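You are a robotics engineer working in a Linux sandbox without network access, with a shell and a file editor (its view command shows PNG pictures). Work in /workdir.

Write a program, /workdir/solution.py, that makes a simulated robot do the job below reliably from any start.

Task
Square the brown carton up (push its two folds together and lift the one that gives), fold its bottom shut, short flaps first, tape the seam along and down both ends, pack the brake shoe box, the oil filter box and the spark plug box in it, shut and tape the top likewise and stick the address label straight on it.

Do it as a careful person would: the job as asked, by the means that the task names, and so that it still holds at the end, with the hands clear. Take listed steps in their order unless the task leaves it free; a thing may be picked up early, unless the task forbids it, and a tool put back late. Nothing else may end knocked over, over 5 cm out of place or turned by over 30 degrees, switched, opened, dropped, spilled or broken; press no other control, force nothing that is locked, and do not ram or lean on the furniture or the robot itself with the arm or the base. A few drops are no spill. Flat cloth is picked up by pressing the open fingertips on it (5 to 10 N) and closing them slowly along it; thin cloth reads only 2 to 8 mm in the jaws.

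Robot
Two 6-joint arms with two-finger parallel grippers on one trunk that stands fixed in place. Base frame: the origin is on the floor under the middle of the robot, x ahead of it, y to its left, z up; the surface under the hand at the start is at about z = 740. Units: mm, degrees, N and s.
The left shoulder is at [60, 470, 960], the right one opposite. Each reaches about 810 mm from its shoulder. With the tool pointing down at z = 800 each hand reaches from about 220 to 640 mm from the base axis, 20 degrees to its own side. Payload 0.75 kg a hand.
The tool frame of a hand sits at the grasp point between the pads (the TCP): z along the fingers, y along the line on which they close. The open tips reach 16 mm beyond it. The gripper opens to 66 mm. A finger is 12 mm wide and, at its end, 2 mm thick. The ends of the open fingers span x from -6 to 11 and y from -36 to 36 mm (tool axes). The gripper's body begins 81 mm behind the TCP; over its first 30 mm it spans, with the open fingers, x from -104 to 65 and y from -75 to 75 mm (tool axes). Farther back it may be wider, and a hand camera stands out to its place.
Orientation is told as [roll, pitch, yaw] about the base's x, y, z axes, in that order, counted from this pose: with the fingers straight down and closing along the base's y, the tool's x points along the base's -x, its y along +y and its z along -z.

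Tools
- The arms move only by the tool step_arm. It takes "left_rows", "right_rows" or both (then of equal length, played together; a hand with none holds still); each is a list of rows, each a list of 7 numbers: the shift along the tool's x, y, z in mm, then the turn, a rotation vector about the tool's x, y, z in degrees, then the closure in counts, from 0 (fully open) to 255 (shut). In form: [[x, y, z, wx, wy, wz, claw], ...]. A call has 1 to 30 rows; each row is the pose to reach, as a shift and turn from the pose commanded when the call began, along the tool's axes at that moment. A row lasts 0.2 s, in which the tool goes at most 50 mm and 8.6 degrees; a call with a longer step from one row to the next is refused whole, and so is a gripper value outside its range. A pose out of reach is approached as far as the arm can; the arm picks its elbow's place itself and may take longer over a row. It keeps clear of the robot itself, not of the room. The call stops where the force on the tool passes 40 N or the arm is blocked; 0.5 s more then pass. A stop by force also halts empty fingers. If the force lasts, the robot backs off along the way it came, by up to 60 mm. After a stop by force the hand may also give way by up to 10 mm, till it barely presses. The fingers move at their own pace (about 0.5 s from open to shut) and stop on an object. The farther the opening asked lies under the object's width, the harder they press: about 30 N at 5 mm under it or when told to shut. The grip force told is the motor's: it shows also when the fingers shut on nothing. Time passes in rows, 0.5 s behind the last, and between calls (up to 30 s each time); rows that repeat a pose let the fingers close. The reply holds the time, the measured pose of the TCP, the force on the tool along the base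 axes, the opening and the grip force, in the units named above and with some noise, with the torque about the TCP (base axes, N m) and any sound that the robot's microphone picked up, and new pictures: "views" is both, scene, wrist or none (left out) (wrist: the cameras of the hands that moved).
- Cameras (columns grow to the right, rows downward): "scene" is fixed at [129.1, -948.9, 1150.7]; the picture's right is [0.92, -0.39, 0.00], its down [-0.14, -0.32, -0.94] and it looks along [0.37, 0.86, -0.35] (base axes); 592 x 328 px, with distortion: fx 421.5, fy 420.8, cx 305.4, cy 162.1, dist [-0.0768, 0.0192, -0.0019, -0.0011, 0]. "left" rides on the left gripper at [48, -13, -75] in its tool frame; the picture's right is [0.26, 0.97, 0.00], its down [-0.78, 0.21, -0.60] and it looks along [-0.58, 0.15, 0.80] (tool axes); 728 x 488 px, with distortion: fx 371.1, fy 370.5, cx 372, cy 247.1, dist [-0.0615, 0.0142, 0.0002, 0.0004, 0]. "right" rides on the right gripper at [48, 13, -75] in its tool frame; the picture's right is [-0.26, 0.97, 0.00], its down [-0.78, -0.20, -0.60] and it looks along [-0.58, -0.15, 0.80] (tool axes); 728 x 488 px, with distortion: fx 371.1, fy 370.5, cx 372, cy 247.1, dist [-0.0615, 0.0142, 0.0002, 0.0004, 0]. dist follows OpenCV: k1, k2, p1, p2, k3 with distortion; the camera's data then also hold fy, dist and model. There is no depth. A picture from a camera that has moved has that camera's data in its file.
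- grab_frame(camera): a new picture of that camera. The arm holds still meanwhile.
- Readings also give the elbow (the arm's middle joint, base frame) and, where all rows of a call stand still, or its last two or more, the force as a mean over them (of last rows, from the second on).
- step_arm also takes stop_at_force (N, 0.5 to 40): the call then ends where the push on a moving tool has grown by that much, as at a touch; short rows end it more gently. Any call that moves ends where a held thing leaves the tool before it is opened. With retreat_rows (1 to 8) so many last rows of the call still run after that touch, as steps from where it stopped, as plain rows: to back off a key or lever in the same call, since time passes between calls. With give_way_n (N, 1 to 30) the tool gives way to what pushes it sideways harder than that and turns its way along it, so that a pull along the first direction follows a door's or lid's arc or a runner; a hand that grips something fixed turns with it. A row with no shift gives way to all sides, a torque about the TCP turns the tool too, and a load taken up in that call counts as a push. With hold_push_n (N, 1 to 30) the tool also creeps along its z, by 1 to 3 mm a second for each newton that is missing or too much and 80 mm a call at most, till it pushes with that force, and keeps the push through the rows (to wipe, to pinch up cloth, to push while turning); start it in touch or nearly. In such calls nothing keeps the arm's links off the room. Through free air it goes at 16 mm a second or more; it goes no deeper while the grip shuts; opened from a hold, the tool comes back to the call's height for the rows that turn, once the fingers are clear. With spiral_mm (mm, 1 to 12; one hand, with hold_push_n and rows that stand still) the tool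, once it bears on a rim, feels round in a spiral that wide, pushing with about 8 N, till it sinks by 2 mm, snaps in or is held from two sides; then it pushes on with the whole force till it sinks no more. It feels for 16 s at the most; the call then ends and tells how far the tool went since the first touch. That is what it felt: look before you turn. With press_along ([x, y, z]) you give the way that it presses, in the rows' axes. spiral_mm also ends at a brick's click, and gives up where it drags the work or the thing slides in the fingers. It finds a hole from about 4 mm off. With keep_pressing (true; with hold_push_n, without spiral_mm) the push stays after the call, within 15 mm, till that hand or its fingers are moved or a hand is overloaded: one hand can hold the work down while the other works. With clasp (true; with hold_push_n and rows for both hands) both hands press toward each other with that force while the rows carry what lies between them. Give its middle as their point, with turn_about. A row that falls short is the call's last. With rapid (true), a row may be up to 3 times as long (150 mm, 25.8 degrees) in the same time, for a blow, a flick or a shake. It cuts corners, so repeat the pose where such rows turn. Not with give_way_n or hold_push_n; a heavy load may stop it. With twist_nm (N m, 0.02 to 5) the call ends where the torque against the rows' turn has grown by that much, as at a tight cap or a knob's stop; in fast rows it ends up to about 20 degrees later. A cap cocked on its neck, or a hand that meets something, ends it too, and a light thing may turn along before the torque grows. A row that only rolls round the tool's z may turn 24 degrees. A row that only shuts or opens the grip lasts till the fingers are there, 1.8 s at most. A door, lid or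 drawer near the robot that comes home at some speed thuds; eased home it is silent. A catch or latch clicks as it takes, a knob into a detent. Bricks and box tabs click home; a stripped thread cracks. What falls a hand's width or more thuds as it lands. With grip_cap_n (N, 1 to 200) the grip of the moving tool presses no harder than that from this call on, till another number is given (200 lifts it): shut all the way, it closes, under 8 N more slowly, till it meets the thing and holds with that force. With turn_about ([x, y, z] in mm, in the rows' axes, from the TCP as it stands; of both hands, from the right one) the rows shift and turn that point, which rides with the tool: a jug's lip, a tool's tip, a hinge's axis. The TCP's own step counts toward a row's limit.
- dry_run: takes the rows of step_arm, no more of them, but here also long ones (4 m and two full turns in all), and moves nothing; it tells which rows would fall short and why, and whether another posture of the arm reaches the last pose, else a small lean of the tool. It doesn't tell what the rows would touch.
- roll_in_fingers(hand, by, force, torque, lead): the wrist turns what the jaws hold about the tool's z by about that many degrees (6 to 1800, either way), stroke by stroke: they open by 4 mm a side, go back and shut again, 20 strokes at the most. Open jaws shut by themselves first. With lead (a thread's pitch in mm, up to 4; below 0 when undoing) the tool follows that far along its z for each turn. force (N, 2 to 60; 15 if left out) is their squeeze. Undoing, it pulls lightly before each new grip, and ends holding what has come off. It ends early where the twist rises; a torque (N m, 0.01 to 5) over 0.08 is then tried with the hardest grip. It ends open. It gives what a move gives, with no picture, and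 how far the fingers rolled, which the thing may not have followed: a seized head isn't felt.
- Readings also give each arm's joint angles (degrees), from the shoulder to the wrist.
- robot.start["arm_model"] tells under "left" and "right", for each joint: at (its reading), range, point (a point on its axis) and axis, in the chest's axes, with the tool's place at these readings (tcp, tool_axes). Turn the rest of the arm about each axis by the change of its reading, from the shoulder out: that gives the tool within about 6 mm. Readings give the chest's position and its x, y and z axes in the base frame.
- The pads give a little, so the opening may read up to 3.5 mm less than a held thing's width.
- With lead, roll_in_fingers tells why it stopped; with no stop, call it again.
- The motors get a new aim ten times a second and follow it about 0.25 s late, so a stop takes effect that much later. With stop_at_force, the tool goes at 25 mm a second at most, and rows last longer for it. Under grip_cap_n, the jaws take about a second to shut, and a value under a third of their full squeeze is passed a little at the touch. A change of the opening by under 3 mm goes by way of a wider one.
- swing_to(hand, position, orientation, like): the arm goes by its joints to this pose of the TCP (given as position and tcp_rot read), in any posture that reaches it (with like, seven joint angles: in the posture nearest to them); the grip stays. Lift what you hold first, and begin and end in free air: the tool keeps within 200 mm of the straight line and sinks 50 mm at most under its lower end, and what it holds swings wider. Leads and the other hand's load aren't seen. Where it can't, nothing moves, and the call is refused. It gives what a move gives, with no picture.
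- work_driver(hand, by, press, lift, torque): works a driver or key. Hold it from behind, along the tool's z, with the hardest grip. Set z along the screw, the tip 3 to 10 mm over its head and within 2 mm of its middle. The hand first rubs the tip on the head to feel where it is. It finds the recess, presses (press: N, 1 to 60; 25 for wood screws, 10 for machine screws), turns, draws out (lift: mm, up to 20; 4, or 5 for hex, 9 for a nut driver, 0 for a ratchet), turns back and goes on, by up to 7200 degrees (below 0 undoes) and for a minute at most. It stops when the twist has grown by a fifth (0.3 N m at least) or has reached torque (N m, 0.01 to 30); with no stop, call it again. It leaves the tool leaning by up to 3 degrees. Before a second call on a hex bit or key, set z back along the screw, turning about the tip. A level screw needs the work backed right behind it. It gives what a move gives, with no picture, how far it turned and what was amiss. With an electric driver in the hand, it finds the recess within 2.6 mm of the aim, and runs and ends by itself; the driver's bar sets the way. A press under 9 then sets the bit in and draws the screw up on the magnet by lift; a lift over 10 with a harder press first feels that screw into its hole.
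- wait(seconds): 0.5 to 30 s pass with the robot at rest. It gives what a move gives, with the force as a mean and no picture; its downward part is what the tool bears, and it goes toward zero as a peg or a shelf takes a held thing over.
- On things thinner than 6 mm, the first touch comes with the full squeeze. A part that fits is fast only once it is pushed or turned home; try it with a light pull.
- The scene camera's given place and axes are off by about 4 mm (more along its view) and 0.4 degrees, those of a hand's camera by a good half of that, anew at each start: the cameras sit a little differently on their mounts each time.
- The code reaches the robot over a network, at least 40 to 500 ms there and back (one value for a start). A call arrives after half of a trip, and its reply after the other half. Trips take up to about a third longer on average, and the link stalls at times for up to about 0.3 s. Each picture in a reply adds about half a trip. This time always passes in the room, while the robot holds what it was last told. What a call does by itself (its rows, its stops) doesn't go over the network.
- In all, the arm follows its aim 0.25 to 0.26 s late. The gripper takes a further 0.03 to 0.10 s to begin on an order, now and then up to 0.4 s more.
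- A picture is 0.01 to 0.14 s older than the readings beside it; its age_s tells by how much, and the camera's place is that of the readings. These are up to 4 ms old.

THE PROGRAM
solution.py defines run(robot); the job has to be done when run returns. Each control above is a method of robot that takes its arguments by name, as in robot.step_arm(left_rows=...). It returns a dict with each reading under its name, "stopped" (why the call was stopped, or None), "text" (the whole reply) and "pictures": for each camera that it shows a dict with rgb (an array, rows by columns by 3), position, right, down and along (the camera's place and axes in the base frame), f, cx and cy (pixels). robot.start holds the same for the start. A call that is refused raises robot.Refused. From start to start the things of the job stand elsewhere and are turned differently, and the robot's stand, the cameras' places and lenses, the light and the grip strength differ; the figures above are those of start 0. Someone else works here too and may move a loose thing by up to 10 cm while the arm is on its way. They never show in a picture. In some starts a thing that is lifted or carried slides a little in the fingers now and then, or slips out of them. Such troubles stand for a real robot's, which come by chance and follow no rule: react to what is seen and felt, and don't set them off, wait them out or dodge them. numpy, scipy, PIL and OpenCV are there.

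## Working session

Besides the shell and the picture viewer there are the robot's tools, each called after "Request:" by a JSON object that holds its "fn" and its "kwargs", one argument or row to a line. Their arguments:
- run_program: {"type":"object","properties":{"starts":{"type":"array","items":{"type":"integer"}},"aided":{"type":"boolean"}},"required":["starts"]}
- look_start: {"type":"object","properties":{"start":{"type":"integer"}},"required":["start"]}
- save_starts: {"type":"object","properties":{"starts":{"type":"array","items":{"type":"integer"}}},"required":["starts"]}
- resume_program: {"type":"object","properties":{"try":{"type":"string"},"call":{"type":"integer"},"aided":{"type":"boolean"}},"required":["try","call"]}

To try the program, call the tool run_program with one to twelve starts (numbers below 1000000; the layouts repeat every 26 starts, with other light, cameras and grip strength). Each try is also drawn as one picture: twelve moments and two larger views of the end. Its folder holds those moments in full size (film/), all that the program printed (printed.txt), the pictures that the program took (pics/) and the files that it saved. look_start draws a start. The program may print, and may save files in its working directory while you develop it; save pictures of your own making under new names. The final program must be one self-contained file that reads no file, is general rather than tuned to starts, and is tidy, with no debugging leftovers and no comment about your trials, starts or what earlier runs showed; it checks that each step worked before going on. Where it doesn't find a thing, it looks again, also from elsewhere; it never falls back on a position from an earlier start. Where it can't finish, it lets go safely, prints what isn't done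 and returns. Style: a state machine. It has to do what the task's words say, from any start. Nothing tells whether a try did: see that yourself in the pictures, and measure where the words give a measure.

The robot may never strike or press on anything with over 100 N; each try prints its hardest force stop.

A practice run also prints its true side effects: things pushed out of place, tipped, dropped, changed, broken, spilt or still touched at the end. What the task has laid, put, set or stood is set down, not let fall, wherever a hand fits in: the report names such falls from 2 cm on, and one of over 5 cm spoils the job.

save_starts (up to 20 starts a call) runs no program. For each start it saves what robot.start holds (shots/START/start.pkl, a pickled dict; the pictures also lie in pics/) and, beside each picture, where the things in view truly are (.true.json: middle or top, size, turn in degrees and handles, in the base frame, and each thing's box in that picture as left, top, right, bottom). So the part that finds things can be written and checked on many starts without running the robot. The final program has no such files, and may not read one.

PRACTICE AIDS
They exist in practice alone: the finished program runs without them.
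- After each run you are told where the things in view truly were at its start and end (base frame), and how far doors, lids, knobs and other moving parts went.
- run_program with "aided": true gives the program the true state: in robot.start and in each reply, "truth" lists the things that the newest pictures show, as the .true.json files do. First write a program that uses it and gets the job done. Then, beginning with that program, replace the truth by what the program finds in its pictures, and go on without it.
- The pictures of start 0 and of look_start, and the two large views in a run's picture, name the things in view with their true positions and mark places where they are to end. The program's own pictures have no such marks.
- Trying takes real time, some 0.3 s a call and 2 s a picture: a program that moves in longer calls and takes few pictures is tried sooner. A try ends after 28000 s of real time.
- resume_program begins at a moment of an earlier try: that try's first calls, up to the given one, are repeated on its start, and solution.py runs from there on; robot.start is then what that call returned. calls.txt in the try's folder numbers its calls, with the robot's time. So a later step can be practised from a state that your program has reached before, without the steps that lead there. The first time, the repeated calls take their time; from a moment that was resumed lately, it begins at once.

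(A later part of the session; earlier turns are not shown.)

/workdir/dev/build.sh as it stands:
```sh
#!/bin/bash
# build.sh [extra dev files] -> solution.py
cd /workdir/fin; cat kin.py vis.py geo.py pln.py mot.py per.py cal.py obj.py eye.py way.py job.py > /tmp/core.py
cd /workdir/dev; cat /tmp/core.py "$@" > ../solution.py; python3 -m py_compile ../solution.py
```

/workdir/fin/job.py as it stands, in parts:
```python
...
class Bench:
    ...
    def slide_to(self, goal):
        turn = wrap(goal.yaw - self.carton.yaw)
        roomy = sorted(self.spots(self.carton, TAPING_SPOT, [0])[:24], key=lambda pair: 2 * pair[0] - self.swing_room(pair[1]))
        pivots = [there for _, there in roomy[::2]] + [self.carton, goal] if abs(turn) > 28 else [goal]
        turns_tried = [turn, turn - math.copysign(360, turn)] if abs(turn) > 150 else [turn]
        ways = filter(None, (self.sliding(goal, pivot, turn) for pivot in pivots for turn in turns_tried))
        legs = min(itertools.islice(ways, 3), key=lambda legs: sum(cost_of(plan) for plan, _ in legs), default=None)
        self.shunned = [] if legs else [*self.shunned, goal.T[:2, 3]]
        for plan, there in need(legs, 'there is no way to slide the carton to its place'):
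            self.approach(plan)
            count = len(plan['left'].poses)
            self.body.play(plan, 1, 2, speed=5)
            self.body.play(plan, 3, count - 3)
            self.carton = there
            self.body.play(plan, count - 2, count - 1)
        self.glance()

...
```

```bash
cd /workdir/dev; sed -i 's/itertools.islice(ways, 3)/itertools.islice(ways, 2)/' ../fin/job.py; cat wrap.py
```

```text
# ---- dev wrapper (not part of the final program)
import pickle, zlib, base64, io, time, traceback, sys
np.set_printoptions(suppress=True, precision=1, linewidth=200)
LOG = open('out.txt', 'w'); DET = open('det.txt', 'w')
PATIENCE = 3
STOP_AT = globals().get('STOP_AT'); CK = globals().get('CK')
def log(*a): print(*a, file=LOG, flush=True); print(*a, file=DET, flush=True)
class D: n = 0; t = 0; truth = {}; fresh = {}; robot = None; pics = []
class Pk(pickle.Pickler):
    def persistent_id(s, o):
        if isinstance(o, type) and globals().get(o.__name__) is o: return o.__name__
        if o is D.robot: return 'ROBOT'
class Un(pickle.Unpickler):
    def persistent_load(s, p): return D.robot if p == 'ROBOT' else globals()[p]
def dump(o, name):
    f = io.BytesIO(); Pk(f).dump(o); open(name, 'wb').write(zlib.compress(f.getvalue()))
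_call, _look, _fit_carton, _fit_hold, _locate = Body.call, Eyes.look, fit_carton, fit_hold, locate
def call(s, name, **a):
    try: r = _call(s, name, **a)
    except NoWay as e: log('  REFUSED', str(e)[:200]); raise
    D.n += 1; D.t = r.get('t', D.t)
    if name == 'grab_frame':
        for t in r.get('truth') or []: D.truth[t['name']] = D.fresh[t['name']] = t
    else:
        D.fresh = {}
        hs = [h for h in HANDS if h + '_rows' in a or a.get('hand') == h]
        who = '>'.join(f'{f.name}:{f.lineno}' for f in traceback.extract_stack()[:-1] if f.name not in ('call', 'send', 'run', 'enter', '<module>', 'play') and 'solution' in f.filename)
        snd = ' '.join(l for l in r['text'].splitlines() if l.startswith('heard'))
        D.pending = (hs, f'{D.n} t{D.t:.0f} {who} rows{len(a.get(hs[0] + "_rows", []))} {snd} {r["stopped"] or ""}', r)
        odd = [l for l in r['text'].splitlines() if 'joints allow' not in l and not l.startswith(('left_', 'right_', 't:', 'chest', 'heard', 'stopped', 'stops so far'))]
        if odd and globals().get('ODD', 1): print('   TEXT', ' // '.join(odd)[:400], file=DET)
        if r['stopped']: log(f'  #{D.n} STOP {r["stopped"][:110]} in {who}')
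        D.body = s
    return r
D.pending = None
def flush():
    if D.pending:
        hs, line, r = D.pending; D.pending = None
        print(line, *[f'| {h[0]} at{apply(D.body.arm[h].actual, D.body.arm[h].point).round()} lag{D.body.arm[h].lag()} p{D.body.arm[h].press} F{np.round(r[h + "_force"])} w{D.body.arm[h].width}' for h in hs], file=DET, flush=True)
def call2(s, name, **a):
    flush(); return call(s, name, **a)
Body.call = call2
def look(s, c):
    v = _look(s, c); v.n = D.n
    dump(dict(n=D.n, camera=c, T=v.T, robot=v.robot, open=getattr(v, 'open', 0), q=getattr(v, 'q', 0), truth=dict(D.fresh),
              tool={h: (a.actual, a.width) for h, a in s.body.arm.items()}, carton=D.job.carton, things=D.job.things, packed=D.job.packed, hold=D.job.hold), f'v{D.n:03d}.pk')
    return v
Eyes.look = look
def kerr(k):
    out = []
    for name, t in D.fresh.items():
        w = name.split()
        if name == 'brown carton': out.insert(0, f'front{k.wall("front")[:3, 3] - t["centre"]}')
        elif name == 'brown carton left wall': out.append(f'shear {k.shear:.0f}/{t["now"]:.0f}')
        elif name == 'brown carton back wall': out.insert(0, f'back{k.wall("back")[:3, 3] - t["centre"]}')
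        elif name.endswith('flap') and (w[3] == 'top') == (k.T[2, 1] > 0): out.append(f'{w[2][0]}{w[3][0]} {k.flaps[w[2], TOP if w[3] == "top" else BOTTOM]:.0f}/{t["now"]:.0f}')
    return f'({k.T[0, 3]:.0f},{k.T[1, 3]:.0f},{k.yaw:.0f}) ' + ' '.join(out)
def terr(name, th):
    t = D.truth.get('red tape gun' if name == GUN_NAME else name)
    return f'{name[:5]}{th.T[:2, 3].round()}' + (f'{np.append(th.T[:2, 3] - t["centre"][:2], wrap(heading(th.T[:3, 0]) - t["yaw"], 90))}' if t and 'yaw' in t else '')
def fit_carton(views, carton, around, radius=0.0):
    k, f = _fit_carton(views, carton, around, radius)
    if len(views) > 1 or radius: log(f'  #{D.n} fit_carton r{radius} {f.support:.2f} n{f.count} moved {k.T[:2, 3] - carton.T[:2, 3]} {wrap(k.yaw - carton.yaw):.0f}', kerr(k))
    return k, f
def locate(views, thing, *a):
    t, f = _locate(views, thing, *a)
    if thing.looks is FLAT_LABEL.looks: log(f'  #{D.n} label {f.support:.2f} n{f.count} shift', (inv(thing.T) @ t.T)[:2, 3], f'{wrap(heading(t.T[:3, 0]) - heading(thing.T[:3, 0])):.1f}')
    return t, f
def fit_hold(view, tool, width, hold, doubt):
    h, f = _fit_hold(view, tool, width, hold, doubt); t = D.fresh.get('red tape gun')
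    log(f'  #{D.n} hold {h} {f.support:.2f} n{f.count}', (apply(tool @ gun_in_hand(h), (0, 0, 29)) - t['centre']) if t else ''); return h, f
_span = Job.span
def span(s):
    r = _span(s); log(f'  #{D.n} span {r:.1f}'); return r
Job.span = span
_sight = Bench.sight
def sight(s, name, hand):
    r = _sight(s, name, hand); log(f'  #{D.n} sight', terr(name, s.thing(name)), 'NONE' if r is None else ''); return r
Bench.sight = sight
_strayed = strayed
def strayed(views, thing, around):
    r = _strayed(views, thing, around)
    if r: log(f'  #{D.n} STRAYED', thing.T[:2, 3], r.T[:2, 3])
    return r
def enter(s, state):
    flush(); name = state.__name__
    dump((s, name, D.n), f'ck{D.n:03d}_{name}.pk'); log(f'#{D.n} t{D.t:.0f} cpu{time.process_time():.0f} == {name}')
    if STOP_AT and STOP_AT(s, name): raise SystemExit
    try: return state()
    except Trouble as e:
        log(f'  #{D.n} TROUBLE', e, '>'.join(f'{f.name}:{f.lineno}' for f in traceback.extract_tb(sys.exc_info()[2])[1:])); raise
    except Exception: log('  CRASH', traceback.format_exc()[-700:]); raise
    finally:
        if name == 'survey' and s.carton: D.fresh = D.truth; log('  ', kerr(s.carton)[:70], *[terr(n, t) for n, t in s.things.items() if n != LABEL_NAME])
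Job.enter = enter
def run(robot):
    D.robot = robot
    if CK: job, name, D.n = Un(io.BytesIO(zlib.decompress(base64.b64decode(CK)))).load()
    else: job, name = Job(robot), 'survey'
    D.job = job
    try: globals().get('EXPERIMENT', lambda j, n: j.run(getattr(j, n)))(job, name)
    except SystemExit: pass
    except Exception: log(traceback.format_exc()[-900:])
    flush(); log(f'#{D.n} t{D.t:.0f} cpu{time.process_time():.0f} END')
```

```bash
cd /workdir/dev; ./build.sh wrap.py; NP=2 nohup timeout 5400 nice -n 19 python3 dry3.py 116 $(seq 130 155) > /tmp/dry_a.txt 2>&1 &
sleep 1; wc -l /workdir/solution.py
```

```text
2731 /workdir/solution.py
```

Request:
{"fn": "run_program", "kwargs": {
  "starts": [52,69,75,71,53,30,33,40],
  "aided": true
}}

```text
start 52: the program ran to its end; ended at 1572 s after 586 calls; force stops 0; side effects: none; picture: runs/063_start52/film.png
truly, at the start (base frame, mm): brown carton middle [451.0, -229.0, 742.0], turned -75.0 degrees; brake shoe box middle [408.0, 72.0, 757.0], turned 19.0 degrees; brown carton inside top [408.0, -240.0, 818.0], turned -75.0 degrees; oil filter box middle [293.0, -15.0, 760.0], turned 180.0 degrees; spark plug box middle [275.0, 156.0, 752.0], turned 144.0 degrees; address label middle [529.0, 9.0, 815.0], turned -81.0 degrees; brown carton back wall middle [489.0, -374.0, 751.0], turned to 178.0 degrees (shut 90.0, open 0.0); brown carton back bottom flap middle [403.0, -397.0, 751.0], turned to 0.0 degrees (shut 90.0, open 0.0); brown carton front bottom flap middle [365.0, -252.0, 742.0], turned to 0.0 degrees (shut 90.0, open 0.0); brown carton left wall middle [442.0, -195.0, 748.0], turned to 2.0 degrees (shut 90.0, open 0.0); brown carton left bottom flap middle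 [360.0, -217.0, 748.0], turned to 0.0 degrees (shut 90.0, open 0.0); brown carton right wall middle [498.0, -408.0, 744.0], turned to 2.0 degrees (shut 90.0, open 0.0); brown carton right bottom flap middle [416.0, -430.0, 744.0], turned to -0.0 degrees (shut 90.0, open 0.0); brown carton back top flap middle [575.0, -352.0, 751.0], turned to 0.0 degrees (shut 90.0, open 0.0); brown carton front top flap middle [537.0, -207.0, 742.0], turned to 0.0 degrees (shut 90.0, open 0.0); brown carton left top flap middle [525.0, -174.0, 748.0], turned to 0.0 degrees (shut 90.0, open 0.0)
truly, at the end (base frame, mm): brown carton middle [433.0, -203.0, 792.0], turned -102.0 degrees; address label middle [340.0, -162.0, 845.0], turned 166.0 degrees; brown carton right top flap middle [341.0, -260.0, 839.0], turned to 89.8 degrees (shut 90.0, open 0.0); brown carton right wall middle [333.0, -298.0, 792.0], turned to 88.6 degrees (shut 90.0, open 0.0); red tape gun middle [432.0, -655.0, 769.0], turned 33.0 degrees; brown carton front top flap middle [396.0, -195.0, 843.0], turned to 90.0 degrees (shut 90.0, open 0.0); brown carton back top flap middle [319.0, -182.0, 843.0], turned to 90.1 degrees (shut 90.0, open 0.0); brown carton back wall middle [282.0, -174.0, 792.0], turned to 91.4 degrees (shut 90.0, open 0.0); brown carton left top flap middle [374.0, -117.0, 839.0], turned to 89.8 degrees (shut 90.0, open 0.0)
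truly, parts that move: brown carton back wall turns from 90 (shut) to 0 (open) degrees: 178 at the start, 45 to 178 on the way, 91.4 at the end; brown carton back bottom flap turns from 90 (shut) to 0 (open) degrees: 0 at the start, -1.5 to 90.3 on the way, 90 at the end; brown carton front bottom flap turns from 90 (shut) to 0 (open) degrees: 0 at the start, -1.5 to 90.3 on the way, 90 at the end; brown carton left wall turns from 90 (shut) to 0 (open) degrees: 2 at the start, 2 to 135 on the way, 88.6 at the end; brown carton left bottom flap turns from 90 (shut) to 0 (open) degrees: 0 at the start, 0 to 166.9 on the way, 89.7 at the end; brown carton right wall turns from 90 (shut) to 0 (open) degrees: 2 at the start, 2 to 135 on the way, 88.6 at the end; brown carton right bottom flap turns from 90 (shut) to 0 (open) degrees: -0 at the start, -0 to 155.5 on the way, 89.7 at the end; brown carton back top flap turns from 90 (shut) to 0 (open) degrees: 0 at the start, -72.5 to 90.3 on the way, 90.1 at the end
pack: the brake shoe box has been moved
The carton is packed, taped and labelled.

start 69: the program ran to its end; ended at 1241 s after 460 calls; force stops 1, the hardest at 44 N; side effects: pk label is still touched; picture: runs/063_start69/film.png
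truly, at the start (base frame, mm): brown carton middle [417.0, -198.0, 742.0], turned -105.0 degrees; brake shoe box middle [275.0, 75.0, 757.0], turned 0.0 degrees; brown carton inside top [374.0, -186.0, 818.0], turned -105.0 degrees; oil filter box middle [291.0, 206.0, 760.0], turned 67.0 degrees; spark plug box middle [259.0, -6.0, 752.0], turned 167.0 degrees; address label middle [445.0, 70.0, 815.0], turned -90.0 degrees; label feeder middle [471.0, 70.0, 777.0], turned -90.0 degrees; brown carton left bottom flap middle [345.0, -142.0, 748.0], turned to 0.0 degrees (shut 90.0, open 0.0); brown carton front bottom flap middle [332.0, -175.0, 742.0], turned to 0.0 degrees (shut 90.0, open 0.0); brown carton left wall middle [427.0, -164.0, 748.0], turned to 2.0 degrees (shut 90.0, open 0.0); brown carton back bottom flap middle [292.0, -319.0, 751.0], turned to 0.0 degrees (shut 90.0, open 0.0); brown carton back wall middle [378.0, -343.0, 751.0], turned to 178.0 degrees (shut 90.0, open 0.0); brown carton left top flap middle [509.0, -187.0, 748.0], turned to 0.0 degrees (shut 90.0, open 0.0); brown carton front top flap middle [503.0, -222.0, 742.0], turned to 0.0 degrees (shut 90.0, open 0.0); brown carton back top flap middle [463.0, -366.0, 751.0], turned to 0.0 degrees (shut 90.0, open 0.0)
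truly, at the end (base frame, mm): brown carton middle [461.0, -187.0, 866.0], turned 67.0 degrees; brake shoe box middle [373.0, 327.0, 757.0], turned -1.0 degrees; brown carton inside top [391.0, -157.0, 911.0], turned 67.0 degrees; oil filter box middle [291.0, 206.0, 760.0], turned 67.0 degrees; spark plug box middle [509.0, 268.0, 752.0], turned 60.0 degrees; address label middle [382.0, 531.0, 1031.0], turned 87.0 degrees; brown carton left wall middle [348.0, -256.0, 866.0], turned to 87.4 degrees (shut 90.0, open 0.0); brown carton left bottom flap middle [364.0, -222.0, 913.0], turned to 89.8 degrees (shut 90.0, open 0.0); red tape gun middle [354.0, -584.0, 769.0], turned 10.0 degrees; brown carton left top flap middle [348.0, -257.0, 782.0], turned to 0.0 degrees (shut 90.0, open 0.0); brown carton front bottom flap middle [426.0, -172.0, 917.0], turned to 90.1 degrees (shut 90.0, open 0.0); brown carton back bottom flap middle [358.0, -136.0, 917.0], turned to 90.0 degrees (shut 90.0, open 0.0); brown carton back wall middle [323.0, -121.0, 866.0], turned to 92.6 degrees (shut 90.0, open 0.0); brown carton front top flap middle [460.0, -187.0, 778.0], turned to 1.9 degrees (shut 90.0, open 0.0); brown carton right bottom flap middle [420.0, -85.0, 913.0], turned to 89.8 degrees (shut 90.0, open 0.0); brown carton back top flap middle [324.0, -121.0, 778.0], turned to 3.0 degrees (shut 90.0, open 0.0)
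truly, parts that move: brown carton left bottom flap turns from 90 (shut) to 0 (open) degrees: 0 at the start, 0 to 167.4 on the way, 89.8 at the end; brown carton front bottom flap turns from 90 (shut) to 0 (open) degrees: 0 at the start, -5.3 to 90.3 on the way, 90.1 at the end; brown carton left wall turns from 90 (shut) to 0 (open) degrees: 2 at the start, 2 to 135 on the way, 87.4 at the end; brown carton back bottom flap turns from 90 (shut) to 0 (open) degrees: 0 at the start, -3.1 to 90.3 on the way, 90 at the end; brown carton back wall turns from 90 (shut) to 0 (open) degrees: 178 at the start, 45 to 178 on the way, 92.6 at the end; brown carton left top flap turns from 90 (shut) to 0 (open) degrees: 0 at the start, 0 to 0 on the way, 0 at the end; brown carton front top flap turns from 90 (shut) to 0 (open) degrees: 0 at the start, -1.2 to 2.4 on the way, 1.9 at the end; brown carton back top flap turns from 90 (shut) to 0 (open) degrees: 0 at the start, 0 to 17.7 on the way, 3 at the end
square: the arms find no way to do it
fold_short: stopped in row 30 (right hand): the force on the tool passed its limit at 44 N (the readings are from after the stop); the commanded pose is now the measured one
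take_label: the label has stayed on its feeder
take_label: the label is not to be seen on its feeder
take_label: the label is not to be seen on its feeder
Not done: shutting and taping the bottom, packing the brake shoe box, packing the oil filter box, packing the spark plug box, sticking the label on straight

start 75: the program ran to its end; ended at 1717 s after 586 calls; force stops 0; side effects: none; picture: runs/063_start75/film.png
truly, at the start (base frame, mm): brake shoe box middle [260.0, 291.0, 757.0], turned 149.0 degrees; brown carton inside top [243.0, -236.0, 818.0], turned -70.0 degrees; oil filter box middle [365.0, 51.0, 760.0], turned 113.0 degrees; spark plug box middle [280.0, -35.0, 752.0], turned 0.0 degrees; address label middle [489.0, 48.0, 815.0], turned -90.0 degrees; brown carton back top flap middle [419.0, -332.0, 751.0], turned to 0.0 degrees (shut 90.0, open 0.0); brown carton back wall middle [336.0, -362.0, 751.0], turned to 178.0 degrees (shut 90.0, open 0.0); brown carton front top flap middle [368.0, -191.0, 742.0], turned to 0.0 degrees (shut 90.0, open 0.0); brown carton left top flap middle [353.0, -159.0, 748.0], turned to 0.0 degrees (shut 90.0, open 0.0); brown carton right top flap middle [427.0, -366.0, 744.0], turned to -0.0 degrees (shut 90.0, open 0.0); brown carton right wall middle [348.0, -395.0, 744.0], turned to 2.0 degrees (shut 90.0, open 0.0); label feeder middle [515.0, 48.0, 777.0], turned -90.0 degrees; brown carton left wall middle [273.0, -188.0, 748.0], turned to 2.0 degrees (shut 90.0, open 0.0); brown carton back bottom flap middle [252.0, -392.0, 751.0], turned to 0.0 degrees (shut 90.0, open 0.0); brown carton front bottom flap middle [201.0, -251.0, 742.0], turned to 0.0 degrees (shut 90.0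, open 0.0); brown carton right bottom flap middle [268.0, -424.0, 744.0], turned to -0.0 degrees (shut 90.0, open 0.0)
truly, at the end (base frame, mm): brown carton middle [453.0, -183.0, 792.0], turned -113.0 degrees; address label middle [352.0, -166.0, 845.0], turned -21.0 degrees; red tape gun middle [372.0, -608.0, 769.0], turned -11.0 degrees; brown carton right top flap middle [351.0, -222.0, 839.0], turned to 90.0 degrees (shut 90.0, open 0.0); brown carton right wall middle [338.0, -258.0, 792.0], turned to 87.9 degrees (shut 90.0, open 0.0); brown carton front top flap middle [418.0, -168.0, 843.0], turned to 89.8 degrees (shut 90.0, open 0.0); brown carton back top flap middle [345.0, -142.0, 843.0], turned to 89.8 degrees (shut 90.0, open 0.0); brown carton back wall middle [310.0, -127.0, 792.0], turned to 92.1 degrees (shut 90.0, open 0.0); brown carton left top flap middle [412.0, -88.0, 839.0], turned to 89.7 degrees (shut 90.0, open 0.0)
truly, parts that move: brown carton back top flap turns from 90 (shut) to 0 (open) degrees: 0 at the start, -78.1 to 90.3 on the way, 89.8 at the end; brown carton back wall turns from 90 (shut) to 0 (open) degrees: 178 at the start, 45 to 178 on the way, 92.1 at the end; brown carton front top flap turns from 90 (shut) to 0 (open) degrees: 0 at the start, -77.7 to 90.3 on the way, 89.8 at the end; brown carton left top flap turns from 90 (shut) to 0 (open) degrees: 0 at the start, 0 to 159.9 on the way, 89.7 at the end; brown carton right top flap turns from 90 (shut) to 0 (open) degrees: -0 at the start, -0 to 161.7 on the way, 90 at the end; brown carton right wall turns from 90 (shut) to 0 (open) degrees: 2 at the start, 2 to 135 on the way, 87.9 at the end; brown carton left wall turns from 90 (shut) to 0 (open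) degrees: 2 at the start, 2 to 135 on the way, 87.9 at the end; brown carton back bottom flap turns from 90 (shut) to 0 (open) degrees: 0 at the start, -1.4 to 90.3 on the way, 90 at the end
make_room: the spark plug box has been moved
fold_short: a short flap has not been folded far enough
The carton is packed, taped and labelled.

start 71: the program ran to its end; ended at 1500 s after 564 calls; force stops 1, the hardest at 40 N; side effects: none; picture: runs/063_start71/film.png
truly, at the start (base frame, mm): brown carton middle [408.0, -43.0, 742.0], turned -85.0 degrees; brake shoe box middle [401.0, 340.0, 757.0], turned -87.0 degrees; brown carton inside top [364.0, -47.0, 818.0], turned -85.0 degrees; oil filter box middle [269.0, 347.0, 760.0], turned -37.0 degrees; spark plug box middle [337.0, 188.0, 752.0], turned -17.0 degrees; address label middle [489.0, 204.0, 815.0], turned -83.0 degrees; brown carton left bottom flap middle [321.0, -15.0, 748.0], turned to 0.0 degrees (shut 90.0, open 0.0); brown carton front bottom flap middle [320.0, -51.0, 742.0], turned to 0.0 degrees (shut 90.0, open 0.0); brown carton left wall middle [405.0, -8.0, 748.0], turned to 2.0 degrees (shut 90.0, open 0.0); brown carton back bottom flap middle [332.0, -200.0, 751.0], turned to 0.0 degrees (shut 90.0, open 0.0); label feeder middle [515.0, 207.0, 777.0], turned -83.0 degrees; brown carton left top flap middle [490.0, -1.0, 748.0], turned to 0.0 degrees (shut 90.0, open 0.0); brown carton back wall middle [420.0, -193.0, 751.0], turned to 178.0 degrees (shut 90.0, open 0.0); brown carton front top flap middle [497.0, -36.0, 742.0], turned to 0.0 degrees (shut 90.0, open 0.0); brown carton back top flap middle [509.0, -186.0, 751.0], turned to 0.0 degrees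 (shut 90.0, open 0.0)
truly, at the end (base frame, mm): brown carton middle [480.0, -127.0, 792.0], turned -107.0 degrees; address label middle [392.0, -75.0, 845.0], turned 162.0 degrees; red tape gun middle [426.0, -410.0, 769.0], turned 18.0 degrees; brown carton right top flap middle [385.0, -176.0, 839.0], turned to 89.7 degrees (shut 90.0, open 0.0); brown carton right wall middle [374.0, -213.0, 792.0], turned to 89.4 degrees (shut 90.0, open 0.0); brown carton front top flap middle [444.0, -116.0, 843.0], turned to 89.9 degrees (shut 90.0, open 0.0); label feeder middle [515.0, 207.0, 777.0], turned -83.0 degrees; brown carton back top flap middle [369.0, -95.0, 843.0], turned to 90.0 degrees (shut 90.0, open 0.0)
truly, parts that move: brown carton left bottom flap turns from 90 (shut) to 0 (open) degrees: 0 at the start, 0 to 165 on the way, 89.7 at the end; brown carton front bottom flap turns from 90 (shut) to 0 (open) degrees: 0 at the start, -4.9 to 90.3 on the way, 90 at the end; brown carton left wall turns from 90 (shut) to 0 (open) degrees: 2 at the start, 2 to 135 on the way, 89.4 at the end; brown carton back bottom flap turns from 90 (shut) to 0 (open) degrees: 0 at the start, -11.9 to 90.3 on the way, 90 at the end; brown carton left top flap turns from 90 (shut) to 0 (open) degrees: 0 at the start, 0 to 156.8 on the way, 89.7 at the end; brown carton back wall turns from 90 (shut) to 0 (open) degrees: 178 at the start, 45 to 178 on the way, 90.6 at the end; brown carton front top flap turns from 90 (shut) to 0 (open) degrees: 0 at the start, -75.9 to 90.3 on the way, 89.9 at the end; brown carton back top flap turns from 90 (shut) to 0 (open) degrees: 0 at the start, -72.5 to 90.3 on the way, 90 at the end
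fold_short: stopped in row 23 (right hand): the force on the tool passed its limit at 40 N (the readings are from after the stop); the commanded pose is now the measured one
The carton is packed, taped and labelled.

start 53: the program ran to its end; ended at 1701 s after 649 calls; force stops 1, the hardest at 40 N; side effects: pk label is still touched; picture: runs/063_start53/film.png
truly, at the start (base frame, mm): brown carton middle [496.0, -253.0, 742.0], turned -109.0 degrees; brake shoe box middle [485.0, 39.0, 757.0], turned 107.0 degrees; brown carton inside top [454.0, -238.0, 818.0], turned -109.0 degrees; oil filter box middle [580.0, 181.0, 760.0], turned 10.0 degrees; spark plug box middle [405.0, -64.0, 752.0], turned 8.0 degrees; address label middle [585.0, -22.0, 815.0], turned -96.0 degrees; brown carton back bottom flap middle [362.0, -365.0, 751.0], turned to 0.0 degrees (shut 90.0, open 0.0); brown carton front bottom flap middle [412.0, -223.0, 742.0], turned to 0.0 degrees (shut 90.0, open 0.0); brown carton left bottom flap middle [427.0, -191.0, 748.0], turned to 0.0 degrees (shut 90.0, open 0.0); brown carton back wall middle [446.0, -394.0, 751.0], turned to 178.0 degrees (shut 90.0, open 0.0); brown carton left wall middle [507.0, -220.0, 748.0], turned to 2.0 degrees (shut 90.0, open 0.0); brown carton back top flap middle [530.0, -424.0, 751.0], turned to 0.0 degrees (shut 90.0, open 0.0); brown carton front top flap middle [580.0, -282.0, 742.0], turned to 0.0 degrees (shut 90.0, open 0.0); brown carton left top flap middle [588.0, -248.0, 748.0], turned to 0.0 degrees (shut 90.0, open 0.0); label feeder middle [611.0, -24.0, 777.0], turned -96.0 degrees
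truly, at the end (base frame, mm): brown carton middle [492.0, -201.0, 792.0], turned -101.0 degrees; address label middle [355.0, -442.0, 988.0], turned -172.0 degrees; brown carton right top flap middle [402.0, -260.0, 839.0], turned to 89.8 degrees (shut 90.0, open 0.0); brown carton right wall middle [395.0, -298.0, 792.0], turned to 88.6 degrees (shut 90.0, open 0.0); brown carton back top flap middle [378.0, -183.0, 843.0], turned to 89.9 degrees (shut 90.0, open 0.0); brown carton front top flap middle [455.0, -194.0, 843.0], turned to 90.1 degrees (shut 90.0, open 0.0); brown carton back wall middle [341.0, -176.0, 792.0], turned to 91.4 degrees (shut 90.0, open 0.0); red tape gun middle [499.0, -674.0, 769.0], turned 18.0 degrees; brown carton left top flap middle [431.0, -116.0, 839.0], turned to 89.8 degrees (shut 90.0, open 0.0)
truly, parts that move: brown carton back bottom flap turns from 90 (shut) to 0 (open) degrees: 0 at the start, -1.4 to 90.3 on the way, 90 at the end; brown carton front bottom flap turns from 90 (shut) to 0 (open) degrees: 0 at the start, -3.1 to 90.3 on the way, 90 at the end; brown carton left bottom flap turns from 90 (shut) to 0 (open) degrees: 0 at the start, -0.1 to 166.6 on the way, 89.7 at the end; brown carton back wall turns from 90 (shut) to 0 (open) degrees: 178 at the start, 45 to 178 on the way, 91.4 at the end; brown carton left wall turns from 90 (shut) to 0 (open) degrees: 2 at the start, 2 to 135 on the way, 88.6 at the end; brown carton back top flap turns from 90 (shut) to 0 (open) degrees: 0 at the start, -76.5 to 90.3 on the way, 89.9 at the end; brown carton front top flap turns from 90 (shut) to 0 (open) degrees: 0 at the start, -78.2 to 90.3 on the way, 90.1 at the end; brown carton left top flap turns from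 90 (shut) to 0 (open) degrees: 0 at the start, 0 to 159.3 on the way, 89.8 at the end
survey: the pictures do not agree
take_label: stopped in row 18 (right hand): the force on the tool passed its limit at 40 N (the readings are from after the stop) (hand on the other arm); the commanded pose is now the measured one
take_label: the label is not to be seen on its feeder
take_label: the label is not to be seen on its feeder
Not done: sticking the label on straight

start 30: the program ran to its end; ended at 1664 s after 576 calls; force stops 1, the hardest at 40 N; side effects: none; picture: runs/063_start30/film.png
truly, at the start (base frame, mm): brown carton middle [419.0, -138.0, 742.0], turned -80.0 degrees; brake shoe box middle [256.0, 341.0, 757.0], turned 179.0 degrees; brown carton inside top [375.0, -146.0, 818.0], turned -80.0 degrees; oil filter box middle [400.0, 136.0, 760.0], turned -180.0 degrees; spark plug box middle [228.0, 26.0, 752.0], turned -51.0 degrees; address label middle [513.0, 96.0, 815.0], turned -95.0 degrees; brown carton left bottom flap middle [329.0, -119.0, 748.0], turned to 0.0 degrees (shut 90.0, open 0.0); brown carton front bottom flap middle [332.0, -154.0, 742.0], turned to 0.0 degrees (shut 90.0, open 0.0); brown carton left wall middle [413.0, -104.0, 748.0], turned to 2.0 degrees (shut 90.0, open 0.0); brown carton left top flap middle [496.0, -88.0, 748.0], turned to 0.0 degrees (shut 90.0, open 0.0); brown carton back bottom flap middle [359.0, -302.0, 751.0], turned to 0.0 degrees (shut 90.0, open 0.0); brown carton front top flap middle [506.0, -122.0, 742.0], turned to 0.0 degrees (shut 90.0, open 0.0); brown carton back wall middle [446.0, -285.0, 751.0], turned to 178.0 degrees (shut 90.0, open 0.0); label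 feeder middle [539.0, 93.0, 777.0], turned -95.0 degrees; brown carton right bottom flap middle [369.0, -335.0, 744.0], turned to -0.0 degrees (shut 90.0, open 0.0); brown carton right wall middle [453.0, -320.0, 744.0], turned to 2.0 degrees (shut 90.0, open 0.0)
truly, at the end (base frame, mm): brown carton middle [487.0, -162.0, 792.0], turned -116.0 degrees; address label middle [404.0, -98.0, 845.0], turned 155.0 degrees; red tape gun middle [459.0, -561.0, 769.0], turned 23.0 degrees; brown carton right top flap middle [384.0, -197.0, 839.0], turned to 89.7 degrees (shut 90.0, open 0.0); brown carton right wall middle [368.0, -232.0, 792.0], turned to 88.4 degrees (shut 90.0, open 0.0); brown carton front top flap middle [452.0, -146.0, 843.0], turned to 89.9 degrees (shut 90.0, open 0.0); brown carton back top flap middle [381.0, -116.0, 843.0], turned to 90.0 degrees (shut 90.0, open 0.0); brown carton back wall middle [347.0, -99.0, 792.0], turned to 91.6 degrees (shut 90.0, open 0.0)
truly, parts that move: brown carton left bottom flap turns from 90 (shut) to 0 (open) degrees: 0 at the start, 0 to 158.9 on the way, 89.7 at the end; brown carton front bottom flap turns from 90 (shut) to 0 (open) degrees: 0 at the start, -6.2 to 90.3 on the way, 90 at the end; brown carton left wall turns from 90 (shut) to 0 (open) degrees: 2 at the start, 2 to 135 on the way, 88.4 at the end; brown carton left top flap turns from 90 (shut) to 0 (open) degrees: 0 at the start, 0 to 158.1 on the way, 89.7 at the end; brown carton back bottom flap turns from 90 (shut) to 0 (open) degrees: 0 at the start, -5.6 to 90.2 on the way, 90 at the end; brown carton front top flap turns from 90 (shut) to 0 (open) degrees: 0 at the start, -76.5 to 90.3 on the way, 89.9 at the end; brown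 carton back wall turns from 90 (shut) to 0 (open) degrees: 178 at the start, 45 to 178 on the way, 91.6 at the end; brown carton right bottom flap turns from 90 (shut) to 0 (open) degrees: -0 at the start, -0 to 158.9 on the way, 89.7 at the end
fold_short: stopped in row 25 (right hand): the force on the tool passed its limit at 40 N (the readings are from after the stop); the commanded pose is now the measured one
The carton is packed, taped and labelled.

start 33: the program ran to its end; ended at 1678 s after 648 calls; force stops 0; side effects: pk label is still touched; picture: runs/063_start33/film.png
truly, at the start (base frame, mm): brown carton middle [390.0, -25.0, 742.0], turned -90.0 degrees; brake shoe box middle [325.0, 225.0, 757.0], turned 0.0 degrees; brown carton inside top [345.0, -25.0, 818.0], turned -90.0 degrees; oil filter box middle [376.0, 312.0, 760.0], turned 106.0 degrees; spark plug box middle [283.0, 136.0, 752.0], turned 77.0 degrees; address label middle [495.0, 220.0, 815.0], turned -90.0 degrees; brown carton front bottom flap middle [301.0, -25.0, 742.0], turned to 0.0 degrees (shut 90.0, open 0.0); brown carton back bottom flap middle [301.0, -175.0, 751.0], turned to 0.0 degrees (shut 90.0, open 0.0); brown carton back wall middle [390.0, -175.0, 751.0], turned to 178.0 degrees (shut 90.0, open 0.0); brown carton left bottom flap middle [305.0, 10.0, 748.0], turned to 0.0 degrees (shut 90.0, open 0.0); brown carton left wall middle [390.0, 10.0, 748.0], turned to 2.0 degrees (shut 90.0, open 0.0); label feeder middle [521.0, 220.0, 777.0], turned -90.0 degrees; brown carton front top flap middle [479.0, -25.0, 742.0], turned to 0.0 degrees (shut 90.0, open 0.0); brown carton back top flap middle [479.0, -175.0, 751.0],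 turned to 0.0 degrees (shut 90.0, open 0.0); brown carton left top flap middle [475.0, 10.0, 748.0], turned to 0.0 degrees (shut 90.0, open 0.0); red tape gun middle [414.0, -426.0, 769.0], turned 10.0 degrees
truly, at the end (base frame, mm): brown carton middle [480.0, -110.0, 792.0], turned -107.0 degrees; address label middle [319.0, 499.0, 986.0], turned 166.0 degrees; red tape gun middle [407.0, -428.0, 769.0], turned 10.0 degrees; brown carton right wall middle [372.0, -195.0, 792.0], turned to 88.9 degrees (shut 90.0, open 0.0); brown carton right top flap middle [383.0, -159.0, 839.0], turned to 89.8 degrees (shut 90.0, open 0.0); label feeder middle [521.0, 220.0, 777.0], turned -90.0 degrees; brown carton front top flap middle [443.0, -99.0, 843.0], turned to 90.1 degrees (shut 90.0, open 0.0); brown carton back top flap middle [368.0, -78.0, 843.0], turned to 90.0 degrees (shut 90.0, open 0.0)
truly, parts that move: brown carton front bottom flap turns from 90 (shut) to 0 (open) degrees: 0 at the start, -3.3 to 90.3 on the way, 90 at the end; brown carton back bottom flap turns from 90 (shut) to 0 (open) degrees: 0 at the start, -1.1 to 90.3 on the way, 90 at the end; brown carton back wall turns from 90 (shut) to 0 (open) degrees: 178 at the start, 45 to 178 on the way, 91.1 at the end; brown carton left bottom flap turns from 90 (shut) to 0 (open) degrees: 0 at the start, 0 to 161.8 on the way, 89.7 at the end; brown carton left wall turns from 90 (shut) to 0 (open) degrees: 2 at the start, 2 to 135 on the way, 88.9 at the end; brown carton front top flap turns from 90 (shut) to 0 (open) degrees: 0 at the start, -76 to 90.3 on the way, 90.1 at the end; brown carton back top flap turns from 90 (shut) to 0 (open) degrees: 0 at the start, -74.8 to 90.3 on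 the way, 90 at the end; brown carton left top flap turns from 90 (shut) to 0 (open) degrees: 0 at the start, 0 to 162.4 on the way, 89.8 at the end
tape: the strip of tape is not complete
take_label: the label has stayed on its feeder
take_label: the label is not to be seen on its feeder
take_label: the label is not to be seen on its feeder
Not done: sticking the label on straight

start 40: the program ran to its end; ended at 497 s after 198 calls; force stops 1, the hardest at 50 N; side effects: pk gun is still touched; picture: runs/063_start40/film.png
truly, at the start (base frame, mm): brown carton middle [365.0, -26.0, 742.0], turned -102.0 degrees; brake shoe box middle [337.0, 161.0, 757.0], turned 172.0 degrees; brown carton inside top [321.0, -17.0, 818.0], turned -102.0 degrees; oil filter box middle [440.0, 224.0, 760.0], turned -2.0 degrees; spark plug box middle [275.0, 310.0, 752.0], turned 129.0 degrees; address label middle [537.0, 171.0, 815.0], turned -72.0 degrees; brown carton left wall middle [372.0, 9.0, 748.0], turned to 2.0 degrees (shut 90.0, open 0.0); brown carton back wall middle [334.0, -172.0, 751.0], turned to 178.0 degrees (shut 90.0, open 0.0); brown carton front bottom flap middle [278.0, -7.0, 742.0], turned to 0.0 degrees (shut 90.0, open 0.0); brown carton left bottom flap middle [289.0, 26.0, 748.0], turned to 0.0 degrees (shut 90.0, open 0.0); brown carton front top flap middle [452.0, -44.0, 742.0], turned to 0.0 degrees (shut 90.0, open 0.0); brown carton left top flap middle [455.0, -9.0, 748.0], turned to 0.0 degrees (shut 90.0, open 0.0); brown carton back bottom flap middle [247.0, -154.0, 751.0], turned to 0.0 degrees (shut 90.0, open 0.0); brown carton back top flap middle [421.0, -191.0, 751.0], turned to 0.0 degrees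 (shut 90.0, open 0.0); label feeder middle [562.0, 179.0, 777.0], turned -72.0 degrees; leaflet middle [649.0, -153.0, 873.0], turned -83.0 degrees
truly, at the end (base frame, mm): brown carton middle [321.0, -85.0, 866.0], turned -104.0 degrees; brown carton inside top [396.0, -104.0, 911.0], turned -104.0 degrees; oil filter box middle [319.0, 431.0, 760.0], turned 149.0 degrees; spark plug box middle [275.0, 310.0, 752.0], turned 129.0 degrees; address label middle [537.0, 171.0, 815.0], turned -72.0 degrees; red tape gun middle [426.0, -518.0, 1188.0], turned -25.0 degrees; brown carton front bottom flap middle [359.0, -94.0, 917.0], turned to 90.1 degrees (shut 90.0, open 0.0); brown carton left bottom flap middle [412.0, -35.0, 913.0], turned to 90.0 degrees (shut 90.0, open 0.0); brown carton back bottom flap middle [432.0, -119.0, 917.0], turned to 90.3 degrees (shut 90.0, open 0.0); brown carton left wall middle [423.0, 2.0, 866.0], turned to 87.6 degrees (shut 90.0, open 0.0); brown carton right bottom flap middle [379.0, -178.0, 913.0], turned to 90.0 degrees (shut 90.0, open 0.0); brown carton back wall middle [469.0, -128.0, 866.0], turned to 92.4 degrees (shut 90.0, open 0.0); brown carton right wall middle [368.0, -215.0, 866.0], turned to 87.6 degrees (shut 90.0, open 0.0); brown carton front top flap middle [323.0, -85.0, 778.0], turned to 1.8 degrees (shut 90.0, open 0.0); brown carton left top flap middle [423.0, 2.0, 782.0], turned to 0.0 degrees (shut 90.0, open 0.0)
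truly, parts that move: brown carton left wall turns from 90 (shut) to 0 (open) degrees: 2 at the start, 2 to 135 on the way, 87.6 at the end; brown carton back wall turns from 90 (shut) to 0 (open) degrees: 178 at the start, 45 to 178 on the way, 92.4 at the end; brown carton front bottom flap turns from 90 (shut) to 0 (open) degrees: 0 at the start, -6.5 to 90.3 on the way, 90.1 at the end; brown carton left bottom flap turns from 90 (shut) to 0 (open) degrees: 0 at the start, 0 to 171.8 on the way, 90 at the end; brown carton front top flap turns from 90 (shut) to 0 (open) degrees: 0 at the start, -3.2 to 3.5 on the way, 1.8 at the end; brown carton left top flap turns from 90 (shut) to 0 (open) degrees: 0 at the start, 0 to 0 on the way, 0 at the end; brown carton back bottom flap turns from 90 (shut) to 0 (open) degrees: 0 at the start, -1.4 to 90.4 on the way, 90.3 at the end; brown carton back top flap turns from 90 (shut) to 0 (open) degrees: 0 at the start, -0.3 to 5.9 on the way, 0.5 at the end
tape: stopped in row 4 (right hand): the force on the tool passed its limit at 50 N (the readings are from after the stop); the commanded pose is now the measured one
letting go: there is no way to lay the tape gun down
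letting go: there is no way to lay the tape gun down
letting go: there is no way to lay the tape gun down
tape: the strip of tape is not complete
tape: 'tape gun'
letting go: there is no way to lay the tape gun down
letting go: there is no way to lay the tape gun down
letting go: there is no way to lay the tape gun down
tape: the strip of tape is not complete
Not done: shutting and taping the bottom, packing the brake shoe box, packing the oil filter box, packing the spark plug box, shutting and taping the top, sticking the label on straight
```

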